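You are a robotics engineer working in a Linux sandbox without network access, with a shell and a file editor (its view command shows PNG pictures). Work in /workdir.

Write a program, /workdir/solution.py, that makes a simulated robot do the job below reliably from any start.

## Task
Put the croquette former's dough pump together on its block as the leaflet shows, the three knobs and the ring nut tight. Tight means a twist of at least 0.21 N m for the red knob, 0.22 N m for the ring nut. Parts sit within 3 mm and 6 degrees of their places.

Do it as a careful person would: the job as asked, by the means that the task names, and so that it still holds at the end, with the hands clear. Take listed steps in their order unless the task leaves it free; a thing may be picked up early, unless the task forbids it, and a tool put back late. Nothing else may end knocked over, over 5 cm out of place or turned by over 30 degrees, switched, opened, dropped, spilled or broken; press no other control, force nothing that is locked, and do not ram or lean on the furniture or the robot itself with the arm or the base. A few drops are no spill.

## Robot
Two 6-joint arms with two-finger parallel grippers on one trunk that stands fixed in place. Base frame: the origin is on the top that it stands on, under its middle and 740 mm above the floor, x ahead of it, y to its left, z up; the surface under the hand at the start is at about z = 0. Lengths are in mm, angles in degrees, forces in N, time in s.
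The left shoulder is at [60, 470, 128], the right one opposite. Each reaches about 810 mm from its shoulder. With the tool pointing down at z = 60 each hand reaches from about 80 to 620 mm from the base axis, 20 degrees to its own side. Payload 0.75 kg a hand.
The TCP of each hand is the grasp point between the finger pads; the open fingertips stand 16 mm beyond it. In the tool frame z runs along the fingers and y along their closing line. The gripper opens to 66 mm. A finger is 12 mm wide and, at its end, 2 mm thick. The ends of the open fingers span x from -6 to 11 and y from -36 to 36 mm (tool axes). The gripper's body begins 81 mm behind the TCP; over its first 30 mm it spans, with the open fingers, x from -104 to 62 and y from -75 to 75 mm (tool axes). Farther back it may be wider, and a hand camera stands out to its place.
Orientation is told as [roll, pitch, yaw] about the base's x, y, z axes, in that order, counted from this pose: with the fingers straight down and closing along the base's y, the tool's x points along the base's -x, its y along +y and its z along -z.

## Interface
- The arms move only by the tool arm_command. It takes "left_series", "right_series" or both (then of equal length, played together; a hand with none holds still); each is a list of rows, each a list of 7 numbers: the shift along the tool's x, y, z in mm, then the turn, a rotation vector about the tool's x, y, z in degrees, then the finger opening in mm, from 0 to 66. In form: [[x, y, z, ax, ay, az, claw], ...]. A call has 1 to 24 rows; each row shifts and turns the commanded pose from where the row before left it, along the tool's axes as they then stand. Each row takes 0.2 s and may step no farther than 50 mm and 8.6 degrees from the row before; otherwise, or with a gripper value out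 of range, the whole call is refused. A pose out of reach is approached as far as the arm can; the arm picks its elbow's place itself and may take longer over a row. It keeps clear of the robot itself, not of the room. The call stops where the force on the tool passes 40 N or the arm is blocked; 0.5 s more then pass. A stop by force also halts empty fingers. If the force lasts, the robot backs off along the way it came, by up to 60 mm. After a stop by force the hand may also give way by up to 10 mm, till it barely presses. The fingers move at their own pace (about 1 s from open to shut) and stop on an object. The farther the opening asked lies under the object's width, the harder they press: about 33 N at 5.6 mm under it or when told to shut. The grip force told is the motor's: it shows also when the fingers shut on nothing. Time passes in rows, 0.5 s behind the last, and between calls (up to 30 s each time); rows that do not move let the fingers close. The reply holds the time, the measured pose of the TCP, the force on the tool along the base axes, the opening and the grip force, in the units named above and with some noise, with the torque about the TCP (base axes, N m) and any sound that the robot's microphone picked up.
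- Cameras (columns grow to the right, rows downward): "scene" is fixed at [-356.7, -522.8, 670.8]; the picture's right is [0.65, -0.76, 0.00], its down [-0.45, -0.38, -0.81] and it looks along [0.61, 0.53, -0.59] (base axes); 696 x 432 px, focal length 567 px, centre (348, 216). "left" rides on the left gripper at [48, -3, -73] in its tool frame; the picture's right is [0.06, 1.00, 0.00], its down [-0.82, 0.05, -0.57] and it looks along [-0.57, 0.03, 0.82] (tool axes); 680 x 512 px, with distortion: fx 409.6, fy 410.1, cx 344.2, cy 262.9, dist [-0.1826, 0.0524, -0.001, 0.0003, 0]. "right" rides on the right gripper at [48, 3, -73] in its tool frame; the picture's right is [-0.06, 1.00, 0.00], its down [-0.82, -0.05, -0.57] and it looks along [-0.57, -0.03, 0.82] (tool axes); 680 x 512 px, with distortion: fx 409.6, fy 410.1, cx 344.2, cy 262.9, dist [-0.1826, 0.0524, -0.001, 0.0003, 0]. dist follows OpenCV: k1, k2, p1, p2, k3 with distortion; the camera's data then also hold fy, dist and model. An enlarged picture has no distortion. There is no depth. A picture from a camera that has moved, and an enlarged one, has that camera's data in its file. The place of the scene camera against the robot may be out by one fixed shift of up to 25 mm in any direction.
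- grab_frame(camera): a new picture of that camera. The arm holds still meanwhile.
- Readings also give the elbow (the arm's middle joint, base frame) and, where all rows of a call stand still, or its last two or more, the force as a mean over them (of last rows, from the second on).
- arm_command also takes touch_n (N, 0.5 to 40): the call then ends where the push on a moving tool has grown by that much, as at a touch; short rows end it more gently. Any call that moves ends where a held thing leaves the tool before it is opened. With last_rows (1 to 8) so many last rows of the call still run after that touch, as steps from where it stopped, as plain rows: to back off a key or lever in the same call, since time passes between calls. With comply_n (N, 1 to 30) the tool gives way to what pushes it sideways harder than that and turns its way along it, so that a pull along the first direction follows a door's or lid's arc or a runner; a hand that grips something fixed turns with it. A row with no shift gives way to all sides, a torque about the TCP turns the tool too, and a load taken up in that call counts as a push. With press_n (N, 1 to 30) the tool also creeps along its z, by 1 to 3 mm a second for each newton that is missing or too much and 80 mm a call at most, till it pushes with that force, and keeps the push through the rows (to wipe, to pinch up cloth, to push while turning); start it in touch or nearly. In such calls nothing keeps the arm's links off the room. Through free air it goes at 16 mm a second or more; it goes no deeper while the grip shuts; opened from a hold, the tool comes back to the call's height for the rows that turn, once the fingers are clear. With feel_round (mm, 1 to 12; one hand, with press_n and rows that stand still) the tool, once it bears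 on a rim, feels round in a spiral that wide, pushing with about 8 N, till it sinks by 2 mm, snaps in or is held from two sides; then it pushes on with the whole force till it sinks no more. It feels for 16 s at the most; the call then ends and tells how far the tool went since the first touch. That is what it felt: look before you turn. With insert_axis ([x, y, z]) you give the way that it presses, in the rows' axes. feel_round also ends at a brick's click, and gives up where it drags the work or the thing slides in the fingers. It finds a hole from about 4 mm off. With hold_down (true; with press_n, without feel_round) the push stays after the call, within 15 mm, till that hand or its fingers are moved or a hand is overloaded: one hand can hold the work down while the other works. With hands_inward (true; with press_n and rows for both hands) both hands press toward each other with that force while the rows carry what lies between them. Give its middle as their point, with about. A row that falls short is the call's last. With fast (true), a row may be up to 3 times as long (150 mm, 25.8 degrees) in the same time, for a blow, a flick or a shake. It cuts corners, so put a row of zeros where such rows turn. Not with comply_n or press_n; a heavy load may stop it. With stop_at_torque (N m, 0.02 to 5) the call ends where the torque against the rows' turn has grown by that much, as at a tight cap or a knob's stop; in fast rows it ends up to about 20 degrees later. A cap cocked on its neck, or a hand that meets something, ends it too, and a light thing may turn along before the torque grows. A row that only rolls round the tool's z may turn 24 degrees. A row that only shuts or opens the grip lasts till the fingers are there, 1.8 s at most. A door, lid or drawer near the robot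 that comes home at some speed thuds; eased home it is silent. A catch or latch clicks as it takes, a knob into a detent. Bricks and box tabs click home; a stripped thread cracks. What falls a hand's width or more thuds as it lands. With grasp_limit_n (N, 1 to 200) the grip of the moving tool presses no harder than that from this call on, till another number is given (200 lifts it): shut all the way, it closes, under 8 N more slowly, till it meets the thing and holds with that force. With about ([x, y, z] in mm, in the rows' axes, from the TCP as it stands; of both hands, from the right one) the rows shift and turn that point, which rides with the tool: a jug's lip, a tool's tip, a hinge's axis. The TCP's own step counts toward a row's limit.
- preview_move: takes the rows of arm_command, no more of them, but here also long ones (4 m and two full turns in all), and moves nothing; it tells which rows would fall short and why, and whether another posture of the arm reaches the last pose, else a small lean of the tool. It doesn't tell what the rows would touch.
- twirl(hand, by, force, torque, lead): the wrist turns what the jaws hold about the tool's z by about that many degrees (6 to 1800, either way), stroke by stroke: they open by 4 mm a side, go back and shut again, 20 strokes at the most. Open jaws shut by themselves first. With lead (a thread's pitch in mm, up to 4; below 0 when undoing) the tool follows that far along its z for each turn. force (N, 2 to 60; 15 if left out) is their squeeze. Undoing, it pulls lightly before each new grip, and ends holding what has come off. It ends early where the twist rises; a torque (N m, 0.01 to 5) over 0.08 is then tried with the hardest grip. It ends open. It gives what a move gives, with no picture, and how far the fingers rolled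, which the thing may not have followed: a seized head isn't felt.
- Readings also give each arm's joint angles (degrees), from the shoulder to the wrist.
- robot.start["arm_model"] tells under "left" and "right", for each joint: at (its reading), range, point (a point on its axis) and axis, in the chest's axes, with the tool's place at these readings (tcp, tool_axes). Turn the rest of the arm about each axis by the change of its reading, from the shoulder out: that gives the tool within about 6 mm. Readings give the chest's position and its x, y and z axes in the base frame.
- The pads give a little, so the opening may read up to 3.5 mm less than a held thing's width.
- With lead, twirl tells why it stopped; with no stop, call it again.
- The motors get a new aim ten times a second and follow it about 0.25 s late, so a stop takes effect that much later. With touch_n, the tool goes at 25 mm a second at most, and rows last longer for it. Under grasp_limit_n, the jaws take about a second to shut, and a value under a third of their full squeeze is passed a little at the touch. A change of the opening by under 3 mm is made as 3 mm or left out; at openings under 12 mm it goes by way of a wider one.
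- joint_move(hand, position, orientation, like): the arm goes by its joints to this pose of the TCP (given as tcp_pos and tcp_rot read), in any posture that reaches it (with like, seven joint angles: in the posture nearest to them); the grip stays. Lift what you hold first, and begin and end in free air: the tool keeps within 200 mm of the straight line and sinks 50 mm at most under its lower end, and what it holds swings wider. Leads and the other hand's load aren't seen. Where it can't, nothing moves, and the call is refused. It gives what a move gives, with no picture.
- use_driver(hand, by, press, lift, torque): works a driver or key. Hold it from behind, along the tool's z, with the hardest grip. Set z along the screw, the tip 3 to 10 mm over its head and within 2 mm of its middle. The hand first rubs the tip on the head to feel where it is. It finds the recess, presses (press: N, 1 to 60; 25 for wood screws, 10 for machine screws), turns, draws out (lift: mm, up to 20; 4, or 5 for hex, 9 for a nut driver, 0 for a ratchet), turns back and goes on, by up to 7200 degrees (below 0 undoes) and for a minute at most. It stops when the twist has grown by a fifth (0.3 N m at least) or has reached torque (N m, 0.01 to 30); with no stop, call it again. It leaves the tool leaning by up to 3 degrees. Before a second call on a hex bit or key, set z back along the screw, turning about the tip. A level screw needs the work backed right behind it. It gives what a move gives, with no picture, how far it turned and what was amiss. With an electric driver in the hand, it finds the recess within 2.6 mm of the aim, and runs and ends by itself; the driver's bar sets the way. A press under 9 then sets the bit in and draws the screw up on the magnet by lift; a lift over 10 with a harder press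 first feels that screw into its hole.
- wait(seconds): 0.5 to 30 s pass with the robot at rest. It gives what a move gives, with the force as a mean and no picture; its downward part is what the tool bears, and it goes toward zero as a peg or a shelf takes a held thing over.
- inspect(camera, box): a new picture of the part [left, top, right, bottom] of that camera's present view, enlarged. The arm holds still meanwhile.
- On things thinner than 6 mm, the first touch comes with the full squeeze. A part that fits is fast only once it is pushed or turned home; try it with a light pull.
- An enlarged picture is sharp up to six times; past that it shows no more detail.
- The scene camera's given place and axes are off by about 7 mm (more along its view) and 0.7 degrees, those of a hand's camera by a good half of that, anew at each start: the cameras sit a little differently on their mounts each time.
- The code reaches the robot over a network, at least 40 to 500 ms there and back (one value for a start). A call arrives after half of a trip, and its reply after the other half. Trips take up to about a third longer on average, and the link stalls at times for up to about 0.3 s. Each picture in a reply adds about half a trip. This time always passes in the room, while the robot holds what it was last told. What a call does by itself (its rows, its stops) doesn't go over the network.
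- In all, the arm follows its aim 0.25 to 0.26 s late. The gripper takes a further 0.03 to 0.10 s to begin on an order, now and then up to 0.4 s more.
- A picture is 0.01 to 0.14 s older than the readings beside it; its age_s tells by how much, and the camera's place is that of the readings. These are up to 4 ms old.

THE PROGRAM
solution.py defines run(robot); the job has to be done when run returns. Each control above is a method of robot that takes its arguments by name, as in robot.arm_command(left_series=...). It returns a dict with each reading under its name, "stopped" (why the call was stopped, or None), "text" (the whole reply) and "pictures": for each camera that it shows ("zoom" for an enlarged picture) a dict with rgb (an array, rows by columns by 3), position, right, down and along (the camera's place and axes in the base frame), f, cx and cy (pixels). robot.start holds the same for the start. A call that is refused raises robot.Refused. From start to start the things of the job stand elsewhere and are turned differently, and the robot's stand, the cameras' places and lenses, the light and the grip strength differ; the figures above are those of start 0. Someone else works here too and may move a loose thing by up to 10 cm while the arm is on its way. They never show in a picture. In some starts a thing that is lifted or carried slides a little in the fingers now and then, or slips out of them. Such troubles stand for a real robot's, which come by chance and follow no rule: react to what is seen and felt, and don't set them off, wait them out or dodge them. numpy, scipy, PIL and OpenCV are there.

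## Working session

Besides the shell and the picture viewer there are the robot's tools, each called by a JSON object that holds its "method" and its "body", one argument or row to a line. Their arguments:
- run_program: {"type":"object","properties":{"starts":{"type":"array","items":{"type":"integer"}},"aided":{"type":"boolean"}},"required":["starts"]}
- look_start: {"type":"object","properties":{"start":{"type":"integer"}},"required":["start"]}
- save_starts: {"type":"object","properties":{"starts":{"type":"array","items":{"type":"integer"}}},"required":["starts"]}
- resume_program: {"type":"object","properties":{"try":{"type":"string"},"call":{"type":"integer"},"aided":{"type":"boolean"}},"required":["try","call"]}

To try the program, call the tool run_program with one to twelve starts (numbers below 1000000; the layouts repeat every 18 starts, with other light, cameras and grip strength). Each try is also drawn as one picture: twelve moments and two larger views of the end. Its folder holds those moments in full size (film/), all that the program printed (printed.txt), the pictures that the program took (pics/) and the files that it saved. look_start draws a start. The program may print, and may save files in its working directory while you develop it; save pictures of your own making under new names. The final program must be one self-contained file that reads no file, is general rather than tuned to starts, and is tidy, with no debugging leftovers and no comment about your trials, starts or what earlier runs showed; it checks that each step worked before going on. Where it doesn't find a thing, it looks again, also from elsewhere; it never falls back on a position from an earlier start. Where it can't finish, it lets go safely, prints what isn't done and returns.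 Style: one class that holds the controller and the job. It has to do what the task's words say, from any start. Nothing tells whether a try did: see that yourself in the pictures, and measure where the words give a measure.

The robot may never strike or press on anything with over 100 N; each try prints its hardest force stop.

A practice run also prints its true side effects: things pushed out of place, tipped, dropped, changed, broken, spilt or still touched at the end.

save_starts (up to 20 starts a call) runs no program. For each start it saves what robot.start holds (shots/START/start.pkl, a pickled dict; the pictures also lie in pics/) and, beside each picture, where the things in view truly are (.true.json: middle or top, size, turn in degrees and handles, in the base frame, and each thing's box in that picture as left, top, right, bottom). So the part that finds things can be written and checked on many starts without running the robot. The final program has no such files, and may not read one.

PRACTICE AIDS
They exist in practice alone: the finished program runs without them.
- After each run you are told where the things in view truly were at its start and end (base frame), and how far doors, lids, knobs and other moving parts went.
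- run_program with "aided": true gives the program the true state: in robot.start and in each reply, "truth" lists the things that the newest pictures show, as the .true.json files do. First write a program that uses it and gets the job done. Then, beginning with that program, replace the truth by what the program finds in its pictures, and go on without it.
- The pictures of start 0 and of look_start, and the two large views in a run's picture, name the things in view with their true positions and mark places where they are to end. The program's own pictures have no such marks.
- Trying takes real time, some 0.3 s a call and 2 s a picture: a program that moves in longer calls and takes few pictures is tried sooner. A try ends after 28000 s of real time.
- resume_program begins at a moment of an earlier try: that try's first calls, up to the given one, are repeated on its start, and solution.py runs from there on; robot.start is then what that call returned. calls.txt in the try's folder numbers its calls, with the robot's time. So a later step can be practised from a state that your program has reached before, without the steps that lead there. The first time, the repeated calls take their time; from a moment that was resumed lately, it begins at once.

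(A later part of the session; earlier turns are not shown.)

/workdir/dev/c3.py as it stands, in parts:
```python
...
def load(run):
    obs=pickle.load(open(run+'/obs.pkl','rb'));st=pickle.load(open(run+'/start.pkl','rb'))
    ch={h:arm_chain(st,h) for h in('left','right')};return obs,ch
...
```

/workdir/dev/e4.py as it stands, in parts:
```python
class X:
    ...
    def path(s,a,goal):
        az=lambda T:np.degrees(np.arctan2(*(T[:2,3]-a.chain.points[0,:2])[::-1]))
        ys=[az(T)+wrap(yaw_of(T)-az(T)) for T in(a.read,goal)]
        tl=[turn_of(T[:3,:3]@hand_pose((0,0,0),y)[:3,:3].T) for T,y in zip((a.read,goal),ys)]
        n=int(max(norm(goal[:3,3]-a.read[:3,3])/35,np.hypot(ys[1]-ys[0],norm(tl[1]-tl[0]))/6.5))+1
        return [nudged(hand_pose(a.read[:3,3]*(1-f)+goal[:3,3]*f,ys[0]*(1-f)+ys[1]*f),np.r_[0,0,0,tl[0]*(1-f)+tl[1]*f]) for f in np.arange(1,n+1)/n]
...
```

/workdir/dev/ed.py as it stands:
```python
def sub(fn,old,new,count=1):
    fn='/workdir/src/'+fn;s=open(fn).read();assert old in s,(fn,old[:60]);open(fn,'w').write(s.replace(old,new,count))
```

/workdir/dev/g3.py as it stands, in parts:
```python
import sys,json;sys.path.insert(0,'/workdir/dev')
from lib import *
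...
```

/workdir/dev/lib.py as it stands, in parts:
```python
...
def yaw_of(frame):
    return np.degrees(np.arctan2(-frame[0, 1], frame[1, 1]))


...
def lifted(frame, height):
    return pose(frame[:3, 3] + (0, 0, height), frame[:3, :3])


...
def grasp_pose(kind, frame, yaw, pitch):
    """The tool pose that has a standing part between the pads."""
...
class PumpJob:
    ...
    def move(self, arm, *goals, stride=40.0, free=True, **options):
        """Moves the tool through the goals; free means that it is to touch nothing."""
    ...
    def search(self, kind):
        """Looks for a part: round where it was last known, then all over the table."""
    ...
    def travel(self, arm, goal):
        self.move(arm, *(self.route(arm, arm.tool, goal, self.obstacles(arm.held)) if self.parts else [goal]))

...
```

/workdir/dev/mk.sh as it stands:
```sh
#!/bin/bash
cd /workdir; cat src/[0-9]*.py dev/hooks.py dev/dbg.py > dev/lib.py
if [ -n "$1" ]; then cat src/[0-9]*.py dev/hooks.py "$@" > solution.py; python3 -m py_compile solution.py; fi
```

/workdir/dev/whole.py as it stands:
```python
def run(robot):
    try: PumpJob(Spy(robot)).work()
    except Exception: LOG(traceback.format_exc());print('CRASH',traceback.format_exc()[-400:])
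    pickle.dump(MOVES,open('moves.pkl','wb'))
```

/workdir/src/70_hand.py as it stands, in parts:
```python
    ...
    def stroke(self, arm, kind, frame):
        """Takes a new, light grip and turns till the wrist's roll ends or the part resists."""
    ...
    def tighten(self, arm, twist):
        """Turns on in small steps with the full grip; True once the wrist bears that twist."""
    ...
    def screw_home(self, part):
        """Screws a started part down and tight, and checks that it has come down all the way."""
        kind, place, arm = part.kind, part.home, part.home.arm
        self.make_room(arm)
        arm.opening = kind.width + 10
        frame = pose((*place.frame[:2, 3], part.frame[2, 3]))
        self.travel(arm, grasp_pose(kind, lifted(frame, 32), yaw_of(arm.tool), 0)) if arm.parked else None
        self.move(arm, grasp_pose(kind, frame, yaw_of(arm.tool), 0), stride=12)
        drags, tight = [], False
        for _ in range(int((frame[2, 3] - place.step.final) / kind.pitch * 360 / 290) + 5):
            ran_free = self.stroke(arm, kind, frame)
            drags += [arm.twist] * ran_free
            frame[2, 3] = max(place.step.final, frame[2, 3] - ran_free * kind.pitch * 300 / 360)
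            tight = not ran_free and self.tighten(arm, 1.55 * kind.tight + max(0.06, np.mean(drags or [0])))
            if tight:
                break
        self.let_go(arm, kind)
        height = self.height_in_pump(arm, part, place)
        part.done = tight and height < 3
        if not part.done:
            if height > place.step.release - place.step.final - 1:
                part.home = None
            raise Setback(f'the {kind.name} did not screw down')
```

```bash
cd /workdir && python3 - <<'E'
import sys;sys.path.insert(0,'/workdir/dev')
from ed import sub
sub('70_hand.py',"""        self.travel(arm, grasp_pose(kind, lifted(frame, 32), yaw_of(arm.tool), 0)) if arm.parked else None
        self.move(arm, grasp_pose(kind, frame, yaw_of(arm.tool), 0), stride=12)
        drags, tight = [], False
        for _ in range(int((frame[2, 3] - place.step.final) / kind.pitch * 360 / 290) + 5):
            ran_free = self.stroke(arm, kind, frame)
            drags += [arm.twist] * ran_free
            frame[2, 3] = max(place.step.final, frame[2, 3] - ran_free * kind.pitch * 300 / 360)
            tight = not ran_free and self.tighten(arm, 1.55 * kind.tight + max(0.06, np.mean(drags or [0])))
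            if tight:
                break
""","""        grasp = grasp_pose(kind, frame, yaw_of(arm.tool), 0)
        if norm(grasp[:2, 3] - arm.tool[:2, 3]) > 4:
            self.travel(arm, lifted(grasp, 32))
        self.move(arm, grasp, stride=12)
        advance = kind.pitch * 300 / 360
        drags, tight = [0.06], False
        for strokes_left in range(int((frame[2, 3] - place.step.final) / advance) + 5, 0, -1):
            if self.stroke(arm, kind, frame) and arm.twist < 0.22 and strokes_left > 1:
                drags.append(arm.twist)
                frame[2, 3] = max(place.step.final, frame[2, 3] - advance)
            elif tight := self.tighten(arm, 1.55 * kind.tight + max(0.06, np.median(drags))):
                break
""")
E
bash dev/mk.sh dev/whole.py;(python3 dev/fake3.py 0 1 2 3 4 5 6 7 8 > /tmp/a.txt 2>&1 & python3 dev/fake3.py 9 10 11 12 13 14 15 16 17 > /tmp/b.txt 2>&1; wait); cat /tmp/a.txt /tmp/b.txt | uniq | sed 's/   */ /g' | cut -c1-400
```

```text
start 0 (307, 50) []: shaft r 1.0 0 ; shaft r 1.7 -7 ; gear r 1.7 0 ; gear r 5.4 -14 ; cover l 2.8 0 ; knob l 0.0 0 ; knob l 0.0 0 ; knob l 0.0 0 ; filling tube l 2.1 -7 ; seal r 7.1 -7 ; nozzle r 6.5 -14 ; ring nut r 4.9 21 RELAY [ 160. -180.]; ring nut r 0.8 0 ;The pump is put together.
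 t 579 cpu 7
start 1 (307, 50) []: shaft r 1.0 0 ; shaft r 1.7 -7 ; gear r 1.9 0 ; gear r 4.3 -14 ; cover l 2.2 -7 ; knob l 0.0 0 ; knob r 0.0 0 ; knob l 0.0 0 ; filling tube r 2.4 0 ; seal r 6.4 0 ; nozzle r 7.4 7 ; ring nut r 0.8 0 ;The pump is put together.
 t 553 cpu 7
start 2 (307, 3) []: shaft r 0.9 0 ; shaft r 1.0 0 ; gear r 1.7 0 ; gear l 2.0 -7 ; cover l 3.1 0 ; knob l 0.0 0 ; knob l 0.0 0 ; knob r 0.0 0 ; filling tube r 1.0 0 ; seal r 8.9 7 ; nozzle r 5.2 -14 ; ring nut r 0.8 0 ;The pump is put together.
 t 547 cpu 7
start 3 (257, 50) []: shaft r 1.0 0 ; shaft r 1.4 -7 ; gear r 1.8 0 ; gear r 1.9 -7 ; cover l 1.8 0 ; knob l 0.0 0 ; knob l 0.1 0 ; knob l 0.4 0 ; filling tube l 1.0 0 ; seal r 6.8 0 ; nozzle r 3.3 0 ; ring nut r 3.0 14 RELAY [ 160. -140.]; ring nut r 2.3 0 ;The pump is put together.
 t 566 cpu 8
start 4 (307, 3) []: shaft r 0.9 0 ; shaft r 1.0 0 ; gear r 1.7 0 ; gear r 1.6 0 ; cover l 0.9 0 ; knob l 0.0 0 ; knob l 0.3 0 ; knob l 4.4 0 ; filling tube r 1.4 -7 ; seal r 6.6 0 ; nozzle r 3.3 0 ; ring nut r 0.9 0 ;The pump is put together.
 t 541 cpu 7
start 5 (307, 3) []: shaft r 0.9 0 ; shaft r 1.0 0 ; gear l 1.7 0 ; gear r 1.7 0 ; cover l 0.3 0 ; knob l 0.0 0 ; knob l 0.0 0 ; knob r 6.9 0 ; filling tube l 3.9 -14 ; seal r 6.9 -7 ; nozzle r 3.5 0 ; ring nut r 0.9 0 ;The pump is put together.
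 t 558 cpu 8
start 6 (257, 0) []: shaft r 0.9 0 ; shaft r 1.0 0 ; gear r 1.8 0 ; gear r 6.4 -21 ; cover l 1.9 7 ; knob l 0.0 0 ; knob l 0.0 0 ; knob l 4.3 0 ; filling tube r 4.6 -21 ; seal r 9.1 -14 ; nozzle r 3.3 0 ; ring nut r 1.6 0 ;The pump is put together.
 t 542 cpu 8
start 7 (257, 50) []: shaft r 1.0 0 ; shaft r 1.4 -7 ; gear r 2.2 -7 ; gear r 3.7 -14 ; cover l 0.5 0 ; knob l 0.0 0 ; knob r 0.0 0 ; knob l 0.0 0 ; filling tube r 1.4 -7 ;Setback: no hand can get at the seal.
Setback: no hand can get at the seal.
Stopped: the seal could not be fitted.
Not done: 1 x seal, 1 x nozzle, 1 x ring nut.
 t 402 cpu 9
start 8 (307, 3) []: shaft r 0.9 0 ; shaft r 1.0 0 ; gear r 2.1 -7 ; gear r 2.7 7 ; cover l 0.2 0 ; knob l 0.0 0 ; knob l 0.0 0 ; knob r 0.4 0 ; filling tube r 1.0 0 ; seal r 6.4 0 ; nozzle l 7.7 -14 ; ring nut r 0.8 0 ;The pump is put together.
 t 547 cpu 9
start 9 (257, 50) ['ring nut']: shaft r 1.0 0 ; shaft r 1.5 -7 ; gear l 1.7 0 ; gear r 2.0 -7 ; cover l 1.5 -7 ; knob l 0.0 0 ; knob l 0.0 0 ; knob l 0.2 0 ; filling tube l 1.0 0 ; seal r 6.4 0 ; nozzle r 3.3 0 ;Setback: no ring nut was found.
Setback: no ring nut was found.
Stopped: the ring nut could not be fitted.
Not done: 1 x ring nut.
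 t 470 cpu 6
start 10 (307, 3) []: shaft r 0.9 0 ; shaft r 1.0 0 ; gear r 1.7 0 ; gear r 2.4 -7 ; cover l 8.4 -28 ; knob l 0.0 0 ; knob l 0.0 0 ; knob r 3.6 14 RELAY [ 200. -180.]; knob r 0.0 0 ; filling tube r 1.0 0 ; seal r 8.1 -7 ; nozzle r 3.3 0 ; ring nut r 1.8 0 ;The pump is put together.
 t 556 cpu 7
start 11 (307, 3) []: shaft r 0.9 0 ; shaft r 1.1 0 ; gear r 1.7 0 ; gear r 1.8 0 ; cover l 2.1 0 ; knob l 0.0 0 ; knob l 0.9 0 ; knob l 5.3 -21 RELAY [440. -60.]; knob r 0.6 0 ; filling tube r 9.7 -28 ; seal l 11.8 -14 ; nozzle r 8.8 -7 ; ring nut r 0.9 0 ;The pump is put together.
 t 578 cpu 8
start 12 (257, 0) []: shaft r 1.0 0 ; shaft r 6.8 0 ; gear l 2.5 7 ; gear r 9.6 -28 ; cover l 0.4 0 ; knob l 0.0 0 ; knob l 0.0 0 ; knob l 4.0 0 ; filling tube r 1.0 0 ; seal r 6.4 0 ; nozzle l 7.3 -21 ; ring nut r 0.8 0 ;The pump is put together.
 t 560 cpu 7
start 13 (257, 50) []: shaft r 1.0 0 ; shaft r 1.4 -7 ; gear l 2.0 -7 ; gear r 10.9 -28 ; cover l 19.5 42 ; knob l 0.0 0 ; knob l 0.0 0 ; knob l 1.3 0 ; filling tube r 1.0 0 ; seal r 6.4 0 ; nozzle r 3.3 0 ; ring nut r 0.8 0 ;The pump is put together.
 t 548 cpu 7
start 14 (257, 0) []: shaft r 0.9 0 ; shaft r 1.0 0 ; gear r 1.7 0 ; gear r 1.7 0 ; cover l 2.9 0 ; knob l 0.0 0 ; knob r 0.0 0 ; knob l 0.6 0 ; filling tube r 1.0 0 ; seal r 6.4 0 ; nozzle r 3.3 0 ; ring nut r 0.9 0 ;The pump is put together.
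 t 550 cpu 7
start 15 (307, 3) ['knob']: shaft r 0.9 0 ; shaft r 1.0 0 ; gear r 1.7 0 ; gear r 1.7 0 ; cover l 0.2 0 ; knob l 0.0 0 ; knob l 0.0 0 ;Setback: no knob was found.
Setback: no knob was found.
Stopped: the knob could not be fitted.
Not done: 1 x knob, 1 x filling tube, 1 x seal, 1 x nozzle, 1 x ring nut.
 t 293 cpu 5
start 16 (257, 0) []: shaft r 1.0 0 ; shaft r 1.3 0 ; gear r 1.7 0 ; gear r 1.7 0 ; cover l 0.4 0 ; knob l 0.0 0 ; knob l 3.0 0 ; knob l 14.4 21 RELAY [400. -20.]; knob r 0.0 0 ; filling tube l 2.6 -14 ; seal l 7.7 -14 ; nozzle r 3.3 0 ; ring nut r 0.8 0 ;The pump is put together.
 t 564 cpu 9
start 17 (307, 50) []: shaft r 1.0 0 ; shaft r 1.8 -7 ; gear r 1.8 0 ; gear l 3.1 -14 ; cover l 2.9 0 ; knob l 0.0 0 ; knob l 0.0 0 ; knob l 2.7 -7 RELAY [ 240. -100.]; knob r 0.0 0 ; filling tube l 1.4 -7 ; seal l 12.1 -21 ; nozzle r 3.3 0 ; ring nut r 0.9 0 ;The pump is put together.
 t 561 cpu 10
```

```bash
cd /workdir && python3 - <<'E'
import json,glob
for n in (7,):
    T={}
    for f in glob.glob(f'/workdir/shots/{n}/**/*.true.json',recursive=True):
        d=json.load(open(f))
        for t in (d if isinstance(d,list) else d['things']): T[t['name'],*t['centre']]=t['yaw']
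    print(T)
E
```

```text
{('gear shaft', 373.0, -118.0, 28.0): -109.0, ('pump gear', 141.0, -103.0, 16.0): -114.0, ('gear shaft', 353.0, -175.0, 28.0): -109.0, ('pump gear', 126.0, -271.0, 16.0): 90.0, ('pump cover', 189.0, 290.0, 17.0): -139.0, ('filling tube', 437.0, -7.0, 24.0): 130.0, ('nozzle seal', 117.0, 14.0, 3.0): -8.0, ('dough nozzle', 447.0, -303.0, 18.0): 94.0, ('red knob', 207.0, -120.0, 12.0): 100.0, ('red knob', 391.0, 149.0, 12.0): -164.0, ('red knob', 351.0, 229.0, 12.0): 117.0, ('ring nut', 338.0, -302.0, 8.0): -174.0, ('shaft block', 363.0, -146.0, 10.0): -109.0, ('leaflet', 626.0, 19.0, 133.0): -90.0}
```

{"method": "run_program", "body": {
  "starts": [0,1,2,3,4,5],
  "aided": true
}}

```text
start 0: the program ran to its end; ended at 814 s after 422 calls; force stops 0; side effects: none; picture: runs/016_start0/film.png
truly, at the start (base frame, mm): gear shaft middle [268.0, -157.0, 28.0], turned -87.0 degrees; pump gear middle [313.0, -309.0, 16.0], turned 154.0 degrees; gear shaft middle [272.0, -217.0, 28.0], turned -87.0 degrees; pump gear middle [146.0, -18.0, 16.0], turned 122.0 degrees; pump cover middle [145.0, 268.0, 17.0], turned 81.0 degrees; filling tube middle [326.0, 130.0, 24.0], turned 161.0 degrees; nozzle seal middle [119.0, -300.0, 3.0], turned -151.0 degrees; dough nozzle middle [123.0, -132.0, 18.0], turned -121.0 degrees; red knob middle [337.0, 265.0, 12.0], turned 37.0 degrees; red knob middle [412.0, 257.0, 12.0], turned 120.0 degrees; red knob middle [465.0, 353.0, 12.0], turned -119.0 degrees; ring nut middle [584.0, -268.0, 8.0], turned 153.0 degrees; shaft block middle [270.0, -187.0, 10.0], turned -87.0 degrees; leaflet middle [617.0, -2.0, 133.0], turned -92.0 degrees
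truly, at the end (base frame, mm): gear shaft middle [307.0, 21.0, 28.0], turned -69.0 degrees; pump gear middle [307.0, -20.0, 36.0], turned -175.0 degrees; gear shaft middle [307.0, -20.0, 28.0], turned -54.0 degrees; pump gear middle [307.0, 21.0, 36.0], turned 18.0 degrees; pump cover middle [304.0, 0.0, 55.0], turned -90.0 degrees; filling tube middle [326.0, 130.0, 24.0], turned 161.0 degrees; nozzle seal middle [119.0, -300.0, 3.0], turned -151.0 degrees; dough nozzle middle [123.0, -132.0, 18.0], turned -121.0 degrees; red knob middle [259.0, 68.0, 57.0], turned -8.0 degrees; red knob middle [259.0, -68.0, 57.0], turned 53.0 degrees; red knob middle [357.0, 0.0, 57.0], turned 173.0 degrees; ring nut middle [584.0, -268.0, 8.0], turned 153.0 degrees; shaft block middle [268.0, -188.0, 10.0], turned -88.0 degrees
Setback: the left arm was held up on its way.
Setback: the left arm was held up on its way.
Setback: the knob is not where it was.
Setback: the left arm was held up on its way.
Setback: the left arm was held up on its way.
Setback: the left arm was held up on its way.
Setback: the left arm was held up on its way.
Setback: the left arm was held up on its way.
Setback: the left arm was held up on its way.
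Setback: the left hand is in touch with something.
Stopped: the knob could not be fitted.
Not done: 1 x knob, 1 x filling tube, 1 x seal, 1 x nozzle, 1 x ring nut.

start 1: the program ran to its end; ended at 575 s after 281 calls; force stops 0; side effects: none; picture: runs/016_start1/film.png
truly, at the start (base frame, mm): gear shaft middle [292.0, -104.0, 28.0], turned -86.0 degrees; pump gear middle [177.0, -106.0, 16.0], turned 77.0 degrees; gear shaft middle [296.0, -164.0, 28.0], turned -86.0 degrees; pump gear middle [105.0, -201.0, 16.0], turned -28.0 degrees; pump cover middle [135.0, 266.0, 17.0], turned -134.0 degrees; filling tube middle [482.0, -227.0, 24.0], turned -143.0 degrees; nozzle seal middle [202.0, -200.0, 3.0], turned 112.0 degrees; dough nozzle middle [592.0, -235.0, 18.0], turned -76.0 degrees; red knob middle [403.0, -130.0, 12.0], turned -19.0 degrees; red knob middle [438.0, 162.0, 12.0], turned -53.0 degrees; red knob middle [439.0, 309.0, 12.0], turned -76.0 degrees; ring nut middle [404.0, -373.0, 8.0], turned -50.0 degrees; leaflet middle [613.0, 40.0, 133.0], turned -100.0 degrees; shaft block middle [294.0, -134.0, 10.0], turned -86.0 degrees
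truly, at the end (base frame, mm): gear shaft middle [307.0, 29.0, 28.0], turned -56.0 degrees; pump gear middle [307.0, 30.0, 36.0], turned 47.0 degrees; gear shaft middle [307.0, 70.0, 28.0], turned -73.0 degrees; pump gear middle [307.0, 71.0, 36.0], turned -73.0 degrees; pump cover middle [304.0, 49.0, 55.0], turned -90.0 degrees; filling tube middle [482.0, -227.0, 24.0], turned -143.0 degrees; nozzle seal middle [202.0, -200.0, 3.0], turned 112.0 degrees; dough nozzle middle [592.0, -235.0, 18.0], turned -76.0 degrees; red knob middle [403.0, -130.0, 12.0], turned -19.0 degrees; red knob middle [259.0, 118.0, 57.0], turned -91.0 degrees; red knob middle [357.0, 50.0, 57.0], turned -143.0 degrees; ring nut middle [404.0, -373.0, 8.0], turned -50.0 degrees; shaft block middle [295.0, -132.0, 10.0], turned -87.0 degrees
Setback: the cover is not where it was.
Setback: the left arm was held up on its way.
Setback: the left arm was held up on its way.
Setback: the left arm was held up on its way.
Setback: the left arm was held up on its way.
Setback: the left arm was held up on its way.
Setback: the left arm was held up on its way.
Setback: the left arm was held up on its way.
Setback: the left arm was held up on its way.
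Setback: the left arm was held up on its way.
Setback: the left arm was held up on its way.
Setback: the left arm was held up on its way.
Stopped: the knob could not be fitted.
Could not stand back: the left arm was held up on its way.
Not done: 1 x knob, 1 x filling tube, 1 x seal, 1 x nozzle, 1 x ring nut.

start 2: the program ran to its end; ended at 1140 s after 541 calls; force stops 0; side effects: none; picture: runs/016_start2/film.png
truly, at the start (base frame, mm): pump gear middle [471.0, 59.0, 16.0], turned 14.0 degrees; pump gear middle [407.0, -184.0, 16.0], turned -32.0 degrees; pump cover middle [130.0, 169.0, 17.0], turned 94.0 degrees; filling tube middle [497.0, -393.0, 24.0], turned -72.0 degrees; nozzle seal middle [206.0, -435.0, 3.0], turned -151.0 degrees; dough nozzle middle [554.0, -181.0, 18.0], turned -71.0 degrees; red knob middle [483.0, -140.0, 12.0], turned 47.0 degrees; red knob middle [360.0, 454.0, 12.0], turned -28.0 degrees; red knob middle [291.0, 157.0, 12.0], turned 122.0 degrees; ring nut middle [415.0, -299.0, 8.0], turned 68.0 degrees; shaft block middle [203.0, -225.0, 10.0], turned -122.0 degrees; leaflet middle [658.0, 89.0, 133.0], turned -88.0 degrees
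truly, at the end (base frame, mm): gear shaft middle [307.0, -21.0, 28.0], turned -121.0 degrees; pump gear middle [308.0, 20.0, 36.0], turned -1.0 degrees; gear shaft middle [307.0, 20.0, 28.0], turned -124.0 degrees; pump gear middle [308.0, -21.0, 36.0], turned -22.0 degrees; pump cover middle [304.0, -1.0, 55.0], turned -90.0 degrees; nozzle seal middle [344.0, -75.0, 55.0], turned -150.0 degrees; dough nozzle middle [346.0, -75.0, 75.0], turned -71.0 degrees; red knob middle [259.0, -68.0, 57.0], turned 61.0 degrees; red knob middle [357.0, 0.0, 57.0], turned -113.0 degrees; red knob middle [259.0, 68.0, 57.0], turned 99.0 degrees; ring nut middle [345.0, -75.0, 64.0], turned 88.0 degrees; shaft block middle [204.0, -223.0, 10.0], turned -122.0 degrees
Setback: the right hand is in touch with something.
Setback: the right hand is in touch with something.
Setback: the gear slipped out of the fingers.
Setback: the gear is not where it was.
The pump is put together.

start 3: the program ran to its end; ended at 110 s after 43 calls; force stops 0; side effects: none; picture: runs/016_start3/film.png
truly, at the start (base frame, mm): gear shaft middle [371.0, -106.0, 28.0], turned -77.0 degrees; pump gear middle [201.0, -206.0, 16.0], turned 174.0 degrees; gear shaft middle [385.0, -164.0, 28.0], turned -77.0 degrees; pump gear middle [478.0, -245.0, 16.0], turned -65.0 degrees; pump cover middle [218.0, 335.0, 17.0], turned 75.0 degrees; filling tube middle [407.0, 267.0, 24.0], turned -59.0 degrees; nozzle seal middle [457.0, -62.0, 3.0], turned 130.0 degrees; dough nozzle middle [389.0, -297.0, 18.0], turned 94.0 degrees; red knob middle [451.0, 91.0, 12.0], turned 78.0 degrees; red knob middle [432.0, 157.0, 12.0], turned -60.0 degrees; red knob middle [394.0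, 59.0, 12.0], turned 124.0 degrees; ring nut middle [79.0, -320.0, 8.0], turned 12.0 degrees; shaft block middle [378.0, -135.0, 10.0], turned -77.0 degrees; leaflet middle [613.0, 34.0, 133.0], turned -88.0 degrees
truly, at the end (base frame, mm): gear shaft middle [371.0, -106.0, 28.0], turned -77.0 degrees; pump gear middle [201.0, -206.0, 16.0], turned 174.0 degrees; gear shaft middle [385.0, -164.0, 28.0], turned -77.0 degrees; pump gear middle [478.0, -245.0, 16.0], turned -65.0 degrees; pump cover middle [218.0, 335.0, 17.0], turned 75.0 degrees; filling tube middle [407.0, 267.0, 24.0], turned -59.0 degrees; nozzle seal middle [457.0, -62.0, 3.0], turned 130.0 degrees; dough nozzle middle [389.0, -297.0, 18.0], turned 94.0 degrees; red knob middle [451.0, 91.0, 12.0], turned 78.0 degrees; red knob middle [432.0, 157.0, 12.0], turned -60.0 degrees; red knob middle [394.0, 59.0, 12.0], turned 124.0 degrees; ring nut middle [79.0, -320.0, 8.0], turned 12.0 degrees; shaft block middle [378.0, -135.0, 10.0], turned -77.0 degrees
Stopped: the left arm cannot get there.
Not done: 2 x shaft, 2 x gear, 1 x cover, 3 x knob, 1 x filling tube, 1 x seal, 1 x nozzle, 1 x ring nut.

start 4: the program ran to its end; ended at 882 s after 469 calls; force stops 0; side effects: none; picture: runs/016_start4/film.png
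truly, at the start (base frame, mm): gear shaft middle [260.0, -168.0, 28.0], turned -82.0 degrees; pump gear middle [358.0, -227.0, 16.0], turned -168.0 degrees; gear shaft middle [268.0, -227.0, 28.0], turned -82.0 degrees; pump gear middle [478.0, -183.0, 16.0], turned 138.0 degrees; pump cover middle [281.0, 216.0, 17.0], turned 7.0 degrees; filling tube middle [449.0, -26.0, 24.0], turned -118.0 degrees; nozzle seal middle [481.0, -110.0, 3.0], turned -155.0 degrees; dough nozzle middle [369.0, -394.0, 18.0], turned -97.0 degrees; red knob middle [316.0, 425.0, 12.0], turned -165.0 degrees; red knob middle [459.0, 31.0, 12.0], turned 134.0 degrees; red knob middle [489.0, 125.0, 12.0], turned -165.0 degrees; ring nut middle [265.0, -312.0, 8.0], turned -130.0 degrees; shaft block middle [264.0, -197.0, 10.0], turned -82.0 degrees; leaflet middle [656.0, -1.0, 133.0], turned -88.0 degrees
truly, at the end (base frame, mm): gear shaft middle [307.0, -20.0, 28.0], turned -67.0 degrees; pump gear middle [307.0, 21.0, 36.0], turned -145.0 degrees; pump gear middle [307.0, -20.0, 36.0], turned 167.0 degrees; pump cover middle [303.0, -1.0, 55.0], turned -90.0 degrees; filling tube middle [345.0, -75.0, 70.0], turned -118.0 degrees; nozzle seal middle [345.0, -75.0, 55.0], turned -155.0 degrees; dough nozzle middle [345.0, -75.0, 75.0], turned -52.0 degrees; red knob middle [259.0, 68.0, 57.0], turned 130.0 degrees; red knob middle [259.0, -68.0, 57.0], turned 100.0 degrees; red knob middle [357.0, 0.0, 57.0], turned -172.0 degrees; ring nut middle [345.0, -75.0, 64.0], turned -110.0 degrees; shaft block middle [264.0, -195.0, 10.0], turned -83.0 degrees
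The pump is put together.

start 5: the program ran to its end; ended at 590 s after 342 calls; force stops 0; side effects: none; picture: runs/016_start5/film.png
truly, at the start (base frame, mm): gear shaft middle [433.0, -180.0, 28.0], turned -99.0 degrees; pump gear middle [344.0, 184.0, 16.0], turned 19.0 degrees; gear shaft middle [424.0, -239.0, 28.0], turned -99.0 degrees; pump gear middle [468.0, -90.0, 16.0], turned 2.0 degrees; pump cover middle [390.0, 388.0, 17.0], turned -3.0 degrees; filling tube middle [160.0, 94.0, 24.0], turned -1.0 degrees; nozzle seal middle [157.0, -163.0, 3.0], turned 4.0 degrees; dough nozzle middle [502.0, -191.0, 18.0], turned 69.0 degrees; red knob middle [393.0, -26.0, 12.0], turned 77.0 degrees; red knob middle [450.0, 53.0, 12.0], turned -12.0 degrees; red knob middle [457.0, 217.0, 12.0], turned -98.0 degrees; ring nut middle [267.0, -388.0, 8.0], turned -29.0 degrees; shaft block middle [429.0, -210.0, 10.0], turned -99.0 degrees; leaflet middle [665.0, -56.0, 133.0], turned -90.0 degrees
truly, at the end (base frame, mm): gear shaft middle [307.0, 20.0, 28.0], turned -68.0 degrees; pump gear middle [307.0, -20.0, 36.0], turned -10.0 degrees; pump gear middle [307.0, 21.0, 36.0], turned 33.0 degrees; pump cover middle [304.0, 1.0, 55.0], turned -90.0 degrees; filling tube middle [160.0, 94.0, 24.0], turned -1.0 degrees; nozzle seal middle [157.0, -163.0, 3.0], turned 4.0 degrees; dough nozzle middle [502.0, -191.0, 18.0], turned 69.0 degrees; red knob middle [393.0, -26.0, 12.0], turned 77.0 degrees; red knob middle [357.0, 0.0, 57.0], turned -53.0 degrees; red knob middle [457.0, 217.0, 12.0], turned -98.0 degrees; ring nut middle [267.0, -388.0, 8.0], turned -29.0 degrees; shaft block middle [428.0, -210.0, 10.0], turned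 -99.0 degrees
Setback: the left arm was held up on its way.
Setback: the left arm was held up on its way.
Setback: the left arm was held up on its way.
Setback: the left arm was held up on its way.
Setback: the left arm was held up on its way.
Setback: the left arm was held up on its way.
Setback: the left arm was held up on its way.
Setback: the left arm was held up on its way.
Setback: the left arm was held up on its way.
Setback: the left arm was held up on its way.
Setback: the left arm was held up on its way.
Setback: the left arm was held up on its way.
Setback: the left arm was held up on its way.
Setback: the left arm was held up on its way.
Stopped: the knob could not be fitted.
Not done: 3 x knob, 1 x filling tube, 1 x seal, 1 x nozzle, 1 x ring nut.
```

```bash
cd /workdir; for n in 5 1; do echo "== $n"; grep -n -m3 -B14 "SETBACK the left arm was held" runs/016_start$n/out.txt | cut -c1-260 | tail -48; done; echo; tail -8 runs/016_start3/out.txt | cut -c1-200
```

```text
== 5
326-[191 366s] fingers 40 39.7
327-[192 370s] roll -300 did -299.5 q6 -155 shift [-0.6   0.6   0.63] M -0.05 F [-1.0, -1.2, 0.6] w 39.7
328-[193 371s] fingers 0 29.6
329-[194 375s] roll 301 did 299.9 q6 144 shift [ 0.1  0.1 -0.4] M 0.06 F [0.3, 0.9, -0.2] w 29.6
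330-[195 376s] fingers 40 39.7
331-[196 379s] roll -300 did -299.6 q6 -155 shift [-0.4 -0.   2.1] M -0.04 F [0.3, -0.5, 0.8] w 39.7
332-[197 381s] fingers 0 29.6
333-[198 384s] CUT t: 383.7 | left_gripper_width: 28.6 | right_gripper_width: 32.5 | stopped in row 12 (left hand): the torque grew by the amount asked; the commanded pose is now the measured one
334-[198 384s] roll 301 did 233.7 q6 78 shift [ 6.7   7.73 -0.68] M -0.12 F [0.6, 2.9, 0.2] w 28.6
335-[199 385s] fingers 0 27.7
336-[200 386s] roll 4 did 2.0 q6 79 shift [ 0.2  -0.2  -0.02] M 0.38 F [4.0, -2.7, -2.4] w 27.7
337-[201 387s] roll 4 did 3.3 q6 82 shift [ 0.3  -0.3   0.08] M 0.54 F [1.2, 1.4, -12.6] w 27.7
338-[202 388s] fingers 40 39.7
339-[203 390s] move left [356.7   -2.3  127.75] err [-3.69 -5.24 16.89 -2.18 -1.04  0.61] F [-0.4, 1.4, -0.9] w 39.7
340:[203 390s] SETBACK the left arm was held up on its way
341-[203 390s] STATE 203 knob
342-[204 392s] move left [354.08  -2.09 122.42] err [-2.59 -4.37 14.17 -2.03 -0.87  0.89] F [0.6, -1.7, -1.2] w 39.7
343:[204 392s] SETBACK the left arm was held up on its way
344-[204 392s] STATE 204 knob
345-[205 394s] move left [353.79  -3.39 122.21] err [-2.88 -5.67 13.95 -2.16 -0.93  0.89] F [3.1, -3.9, 0.7] w 39.7
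346:[205 394s] SETBACK the left arm was held up on its way
== 1
415-[259 536s] roll 4 did 3.8 q6 100 shift [-0.   -0.    0.01] M 0.13 F [0.6, -1.4, -9.7] w 29.6
416-[260 537s] roll 4 did 3.4 q6 103 shift [0.   0.11 0.09] M 0.2 F [-0.3, -1.1, -8.8] w 29.6
417-[261 539s] roll 4 did 3.4 q6 107 shift [ 0.2   0.1  -0.01] M 0.18 F [0.8, -2.8, -9.8] w 29.3
418-[262 540s] roll 4 did 3.5 q6 110 shift [0.1 0.1 0. ] M 0.27 F [-1.4, 1.4, -10.3] w 29.3
419-[263 541s] roll 4 did 3.2 q6 113 shift [0.1 0.  0.1] M 0.31 F [0.2, -2.3, -7.8] w 29.3
420-[264 543s] roll 4 did 3.4 q6 117 shift [-0.01  0.09  0.01] M 0.35 F [-0.1, -1.2, -8.6] w 29.3
421-[265 544s] roll 4 did 3.3 q6 120 shift [ 0.  0. -0.] M 0.42 F [-0.5, -0.7, -8.4] w 29.3
422-[266 545s] fingers 40 40.3
423-[267 548s] move left [358.58  51.71 117.72] err [ 1.36 -2.12 10.78 -1.29 -1.04  2.03] F [1.4, -1.5, 0.5] w 40.3
424-[268 548s] picture 43 left grain 0.099
425-[268 548s] in pump knob 0.84 200 [-0.95 -0.61  0.22 -0.01  0.91  7.21]
426-[268 548s]   truth knob in block [49.68  0.32 57.  ] [46.0, 69.0] yaw -143.0 tilt 0 est-true [-0.46 -0.9   0.72] est tilt 0.9
427-[268 548s] STATE 268 knob
428-[270 555s] move left [247.05 387.61 201.26] err [-12.95  -2.39   1.26  -0.38  -0.25   2.5 ] F [1.2, -0.1, -0.4] w 40.3
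429:[270 555s] SETBACK the left arm was held up on its way
430-[270 555s] STATE 270 knob
431-[271 557s] move left [246.56 387.07 202.1 ] err [-13.44  -2.93   2.1   -0.28  -0.6    2.41] F [0.2, -0.3, 0.1] w 40.3
432:[271 557s] SETBACK the left arm was held up on its way
433-[271 557s] STATE 271 knob
434-[272 559s] move left [246.68 386.17 202.3 ] err [-13.32  -3.83   2.3   -0.51  -0.62   2.4 ] F [-0.1, 0.4, -0.2] w 40.3
435:[272 559s] SETBACK the left arm was held up on its way

[38 80s] spotted nozzle [ 391.82 -294.25] True
[38 80s] spotted gear [ 479.58 -242.62] True
[38 80s] spotted gear [ 204.27 -203.55] True
[39 100s] move left [250.26 330.07 333.69] err [ 0.26  0.07  3.69 -0.35 -0.27  0.1 ] F [0.2, -0.9, 2.4] w 65.9
[40 100s] picture 19 left grain 0.064
[41 105s] move left [379.84 329.66 327.51] err [-0.16 -0.34 -2.49  0.19  0.35  0.03] F [-0.8, 0.7, -1.5] w 65.9
[42 105s] picture 20 left grain 0.076
[43 110s] move left [259.53 390.18 199.9 ] err [-0.47  0.18 -0.1   0.21 -0.08 -0.11] F [0.3, 0.0, 0.9] w 65.9
```

```bash
cd /workdir && cat > dev/h1.py <<'E'
import re,sys,glob,pickle,numpy as np
np.set_printoptions(precision=2,suppress=True,linewidth=200)
for run in sys.argv[1:]:
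    L=open(run+'/out.txt').read().split('\n');M=pickle.load(open(run+'/moves.pkl','rb'));tot=0
    for i,l in enumerate(L):
        if 'chosen knob' in l or 'chosen ring' in l: tot=0;print(run,l[:60])
        m=re.search(r'roll (\d+) did ([\d.]+)',l)
        if m: tot+=float(m[2])
        if 'CUT' in l and 'torque grew' in l:
            c=int(l[1:].split()[0]);nx=[m for m in M if m['call']>c and m['free']][0]
            tw=[]
            for k in L[i+3:]:
                m=re.search(r'roll 4 .* M (\S+) F \[.*, (\S+)\]',k)
                if not m: break
                tw.append((float(m[1]),float(m[2])))
            print('  tot %.0f'%tot,L[i+1].split('] ',1)[1],[t[0] for t in tw],'Fz',tw[-1][1] if tw else None,'\n      next err',nx['end']-nx['goal'],'sag',nx['sag'][1:3])
E
python3 dev/h1.py runs/016_start[01245]
```

```text
runs/016_start0 [146 280s] chosen knob left cost 0.0 -15 0 -60.0 [470.68 351
  tot 1795 roll 300 did 249.7 q6 94 shift [-0.23 -2.21 -0.16] M -0.3 F [0.1, 0.2, 0.8] w 30.2 [0.31, 0.41] Fz -7.2 
      next err [ 0.05 -0.78 -1.03  0.09  0.4   0.93] sag [-1.32 -0.5 ]
  tot 2050 roll 289 did 6.9 q6 -137 shift [0.42 1.1  0.08] M -0.14 F [-1.1, 2.1, 0.1] w 30.2 [0.53] Fz -6.7 
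      next err [ 0.04 -0.87 -0.65  0.06  0.45  0.61] sag [-1.32 -0.5 ]
runs/016_start0 [228 440s] chosen knob left cost 0.0 -30 0 -60.0 [416.88 254
runs/016_start0 [231 447s] chosen knob left cost 0.0 -30 0 -60.0 [341.41 262
  tot 1798 roll 301 did 227.8 q6 72 shift [ 3.9   4.37 -0.55] M -0.19 F [0.2, 3.9, 2.5] w 30.2 [0.25, 0.39] Fz -6.9 
      next err [ 0.32 -0.89 -0.37  0.07 -0.1   0.76] sag [-1.03 -0.5 ]
runs/016_start0 [290 574s] chosen knob left cost 1.9 -45 0 -75.0 [413.19 157
  tot 1796 roll 300 did 241.4 q6 86 shift [ 7.4   3.84 -0.72] M -0.04 F [0.6, 3.8, 0.3] w 29.4 [0.39, 0.52] Fz -14.2 
      next err [ 0.33 -1.03 -1.82  0.29  0.83  1.98] sag [-1.39 -0.5 ]
  tot 2043 roll 304 did 19.8 q6 -140 shift [-1.37 -4.29  0.19] M -0.21 F [0.2, -4.0, 0.0] w 30.5 [0.19, 0.29, 0.3, -0.15] Fz -9.6 
      next err [ 0.01 -1.02  0.41 -0.09 -0.85 -0.03] sag [-1.38 -0.5 ]
  tot 2104 roll 303 did 16.1 q6 -142 shift [-1.16 -3.29  0.56] M -0.22 F [0.7, -5.3, -0.3] w 30.0 [0.19, 0.23, 0.26] Fz -11.3 
      next err [-0.11 -0.44 -0.8  -0.    0.15 -0.11] sag [-1.38 -0.5 ]
  tot 2161 roll 306 did 17.1 q6 -144 shift [0.3 0.1 0.4] M -0.14 F [-1.1, 1.4, -0.1] w 31.1 [0.42] Fz -9.0 
      next err [ 0.05 -1.51  0.48 -0.06 -0.76  0.91] sag [-1.39 -0.5 ]
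runs/016_start1 [148 294s] chosen knob left cost 0.0 -45 0 -60.0 [436.39 168
  tot 1797 roll 300 did 241.0 q6 86 shift [ 0.17  0.99 -0.18] M -0.23 F [0.4, 0.6, -0.4] w 31.2 [0.27, 0.32, 0.39] Fz -5.6 
      next err [ 0.04 -0.85 -0.35  0.23 -0.18  0.64] sag [-0.91 -0.5 ]
runs/016_start1 [202 409s] chosen knob left cost 0.0 -15 0 -60.0 [435.42 315
  tot 1796 roll 301 did 244.6 q6 89 shift [-0.68 -1.03  0.2 ] M -0.02 F [0.1, 0.4, -0.2] w 30.4 [0.03, 0.07, 0.09, 0.13, 0.2, 0.18, 0.27, 0.31, 0.35, 0.42] Fz -8.4 
      next err [ 0.07 -1.06 -0.23 -0.15 -0.36  2.12] sag [-1.19 -0.5 ]
runs/016_start2 [221 445s] chosen knob left cost 0.0 0 0 -60.0 [368.8  454.1
  tot 1796 roll 300 did 238.4 q6 83 shift [ 3.16  2.12 -0.91] M -0.15 F [-0.2, 1.6, 1.6] w 30.2 [0.37, 0.47] Fz -9.5 
      next err [ 0.18 -1.26  0.43  0.03 -0.78  0.71] sag [-1.33 -0.5 ]
runs/016_start2 [295 608s] chosen knob right cost 0.0 30 0 60.0 [ 490.34 -14
  tot 1798 roll 301 did 243.1 q6 88 shift [-3.01  1.43 -0.39] M -0.15 F [-1.2, -1.3, 0.6] w 30.2 [0.36, 0.38, 0.45] Fz -9.9 
      next err [-0.19 -0.82 -0.52 -0.11  0.11 -1.27] sag [-1.03 -0.5 ]
runs/016_start2 [353 746s] chosen knob left cost 0.0 -60 0 -60.0 [299.91 156
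  tot 1797 roll 300 did 228.3 q6 73 shift [ 0.4  -0.2  -0.58] M -0.14 F [0.1, -1.1, 1.3] w 31.0 [0.29, 0.35, 0.41] Fz -15.1 
      next err [ 0.03 -0.93 -0.59  0.11  0.19  0.42] sag [-1.04 -0.5 ]
runs/016_start2 [493 1027s] chosen ring nut right cost 0.9 30 0 60.0 [ 420.8
  tot 900 roll 300 did 65.9 q6 -89 shift [ 2.78 -1.94 -0.14] M -0.13 F [1.7, 1.2, -0.5] w 47.2 [0.34, 0.41] Fz -9.7 
      next err [ 0.03 -1.11  0.06  0.1  -0.38 -0.48] sag [-1.13 -0.5 ]
runs/016_start4 [142 261s] chosen knob left cost 0.0 -15 0 -60.0 [325.79 424
  tot 1799 roll 300 did 229.4 q6 74 shift [ 2.81  3.51 -0.31] M -0.29 F [0.3, 1.3, -0.5] w 30.0 [0.41] Fz -7.5 
      next err [ 0.01 -0.94 -0.3   0.11 -0.08  1.29] sag [-1.04 -0.5 ]
runs/016_start4 [196 378s] chosen knob left cost 0.3 -75 0 -60.0 [498.33 121
  tot 1796 roll 300 did 235.9 q6 81 shift [ 2.44  2.82 -0.37] M -0.31 F [1.0, 0.2, 0.5] w 30.4 [0.36, 0.51] Fz -10.1 
      next err [ 0.02 -1.05  0.   -0.1  -0.    0.98] sag [-1.34 -0.5 ]
runs/016_start4 [253 498s] chosen knob right cost 3.8 75 -21 60.0 [467.98  2
runs/016_start4 [272 529s] chosen knob right cost 0.0 60 0 60.0 [ 200. -180.
  tot 1796 roll 300 did 242.3 q6 88 shift [-1.49  1.84 -0.08] M -0.12 F [-1.9, -0.4, 1.2] w 30.4 [0.07, 0.11, 0.19, 0.24, 0.26, 0.37, 0.38, 0.4] Fz -11.9 
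      next err [-0.08 -0.92 -0.13 -0.33 -0.01 -1.29] sag [-1.03 -0.5 ]
runs/016_start4 [421 785s] chosen ring nut right cost 0.9 30 0 60.0 [ 272.3 
  tot 897 roll 300 did 45.4 q6 -110 shift [-0.71  0.31 -0.1 ] M -0.15 F [-0.6, -1.2, -0.4] w 47.5 [0.49] Fz -7.1 
      next err [-0.04 -1.04 -0.09  0.04 -0.23 -0.63] sag [-1.13 -0.5 ]
runs/016_start5 [148 276s] chosen knob left cost 0.0 -45 0 -60.0 [449.8   55
  tot 1798 roll 301 did 233.7 q6 78 shift [ 6.7   7.73 -0.68] M -0.12 F [0.6, 2.9, 0.2] w 28.6 [0.38, 0.54] Fz -12.6 
      next err [ 0.52 -1.77  0.07  0.24 -0.69  1.15] sag [-1.3 -0.5]
  tot 2037 roll 253 did 19.9 q6 -88 shift [-6.14 -3.03 -0.1 ] M -0.14 F [-3.1, 1.3, 0.1] w 28.6 [0.23, 0.09, 0.05, 0.13, 0.16, 0.15, 0.24, 0.36, 0.16] Fz 2.7 
      next err [-0.27 -0.68 -0.01  0.1  -0.21 -0.41] sag [-1.31 -0.5 ]
  tot 2096 roll 253 did 19.8 q6 -88 shift [-8.99 -4.64  0.11] M -0.1 F [-2.7, 1.3, 0.2] w 26.2 [] Fz None 
      next err [ 2.02 -0.37 -0.41  1.28  0.84  0.34] sag [-1.31 -0.5 ]
  tot 2158 roll 248 did 15.0 q6 -88 shift [-7.03 -3.93 -0.02] M -0.02 F [-1.5, -0.5, -0.7] w 28.6 [0.26, 0.2, 0.05, 0.17, 0.16, 0.19, 0.12, 0.1, 0.14] Fz -0.4 
      next err [-0.05 -0.6  -0.21 -0.2  -0.43  0.04] sag [-1.31 -0.5 ]
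  tot 2214 roll 251 did 24.8 q6 -81 shift [-9.   -4.34  0.22] M -0.13 F [-2.5, 1.3, 0.3] w 27.3 [0.03, 0.08, 0.16, 0.13, 0.2, 0.33] Fz -4.7 
      next err [-0.08 -0.62 -0.01  0.09 -0.16 -0.12] sag [-1.31 -0.5 ]
  tot 2280 roll 303 did 9.2 q6 -149 shift [-0.26 -4.71  0.29] M -0.25 F [3.6, -7.9, -0.4] w 29.4 [0.06, 0.16, 0.12] Fz -11.4 
      next err [ 0.16 -0.49 -0.8   0.05 -0.17 -0.08] sag [-1.31 -0.5 ]
  tot 2330 roll 254 did 23.0 q6 -86 shift [-4.46 -2.52  0.18] M -0.15 F [-0.1, -1.8, -0.3] w 30.0 [0.4] Fz -6.9 
      next err [-0.04 -1.49 -0.99 -0.36  0.43  0.55] sag [-1.3 -0.5]
```

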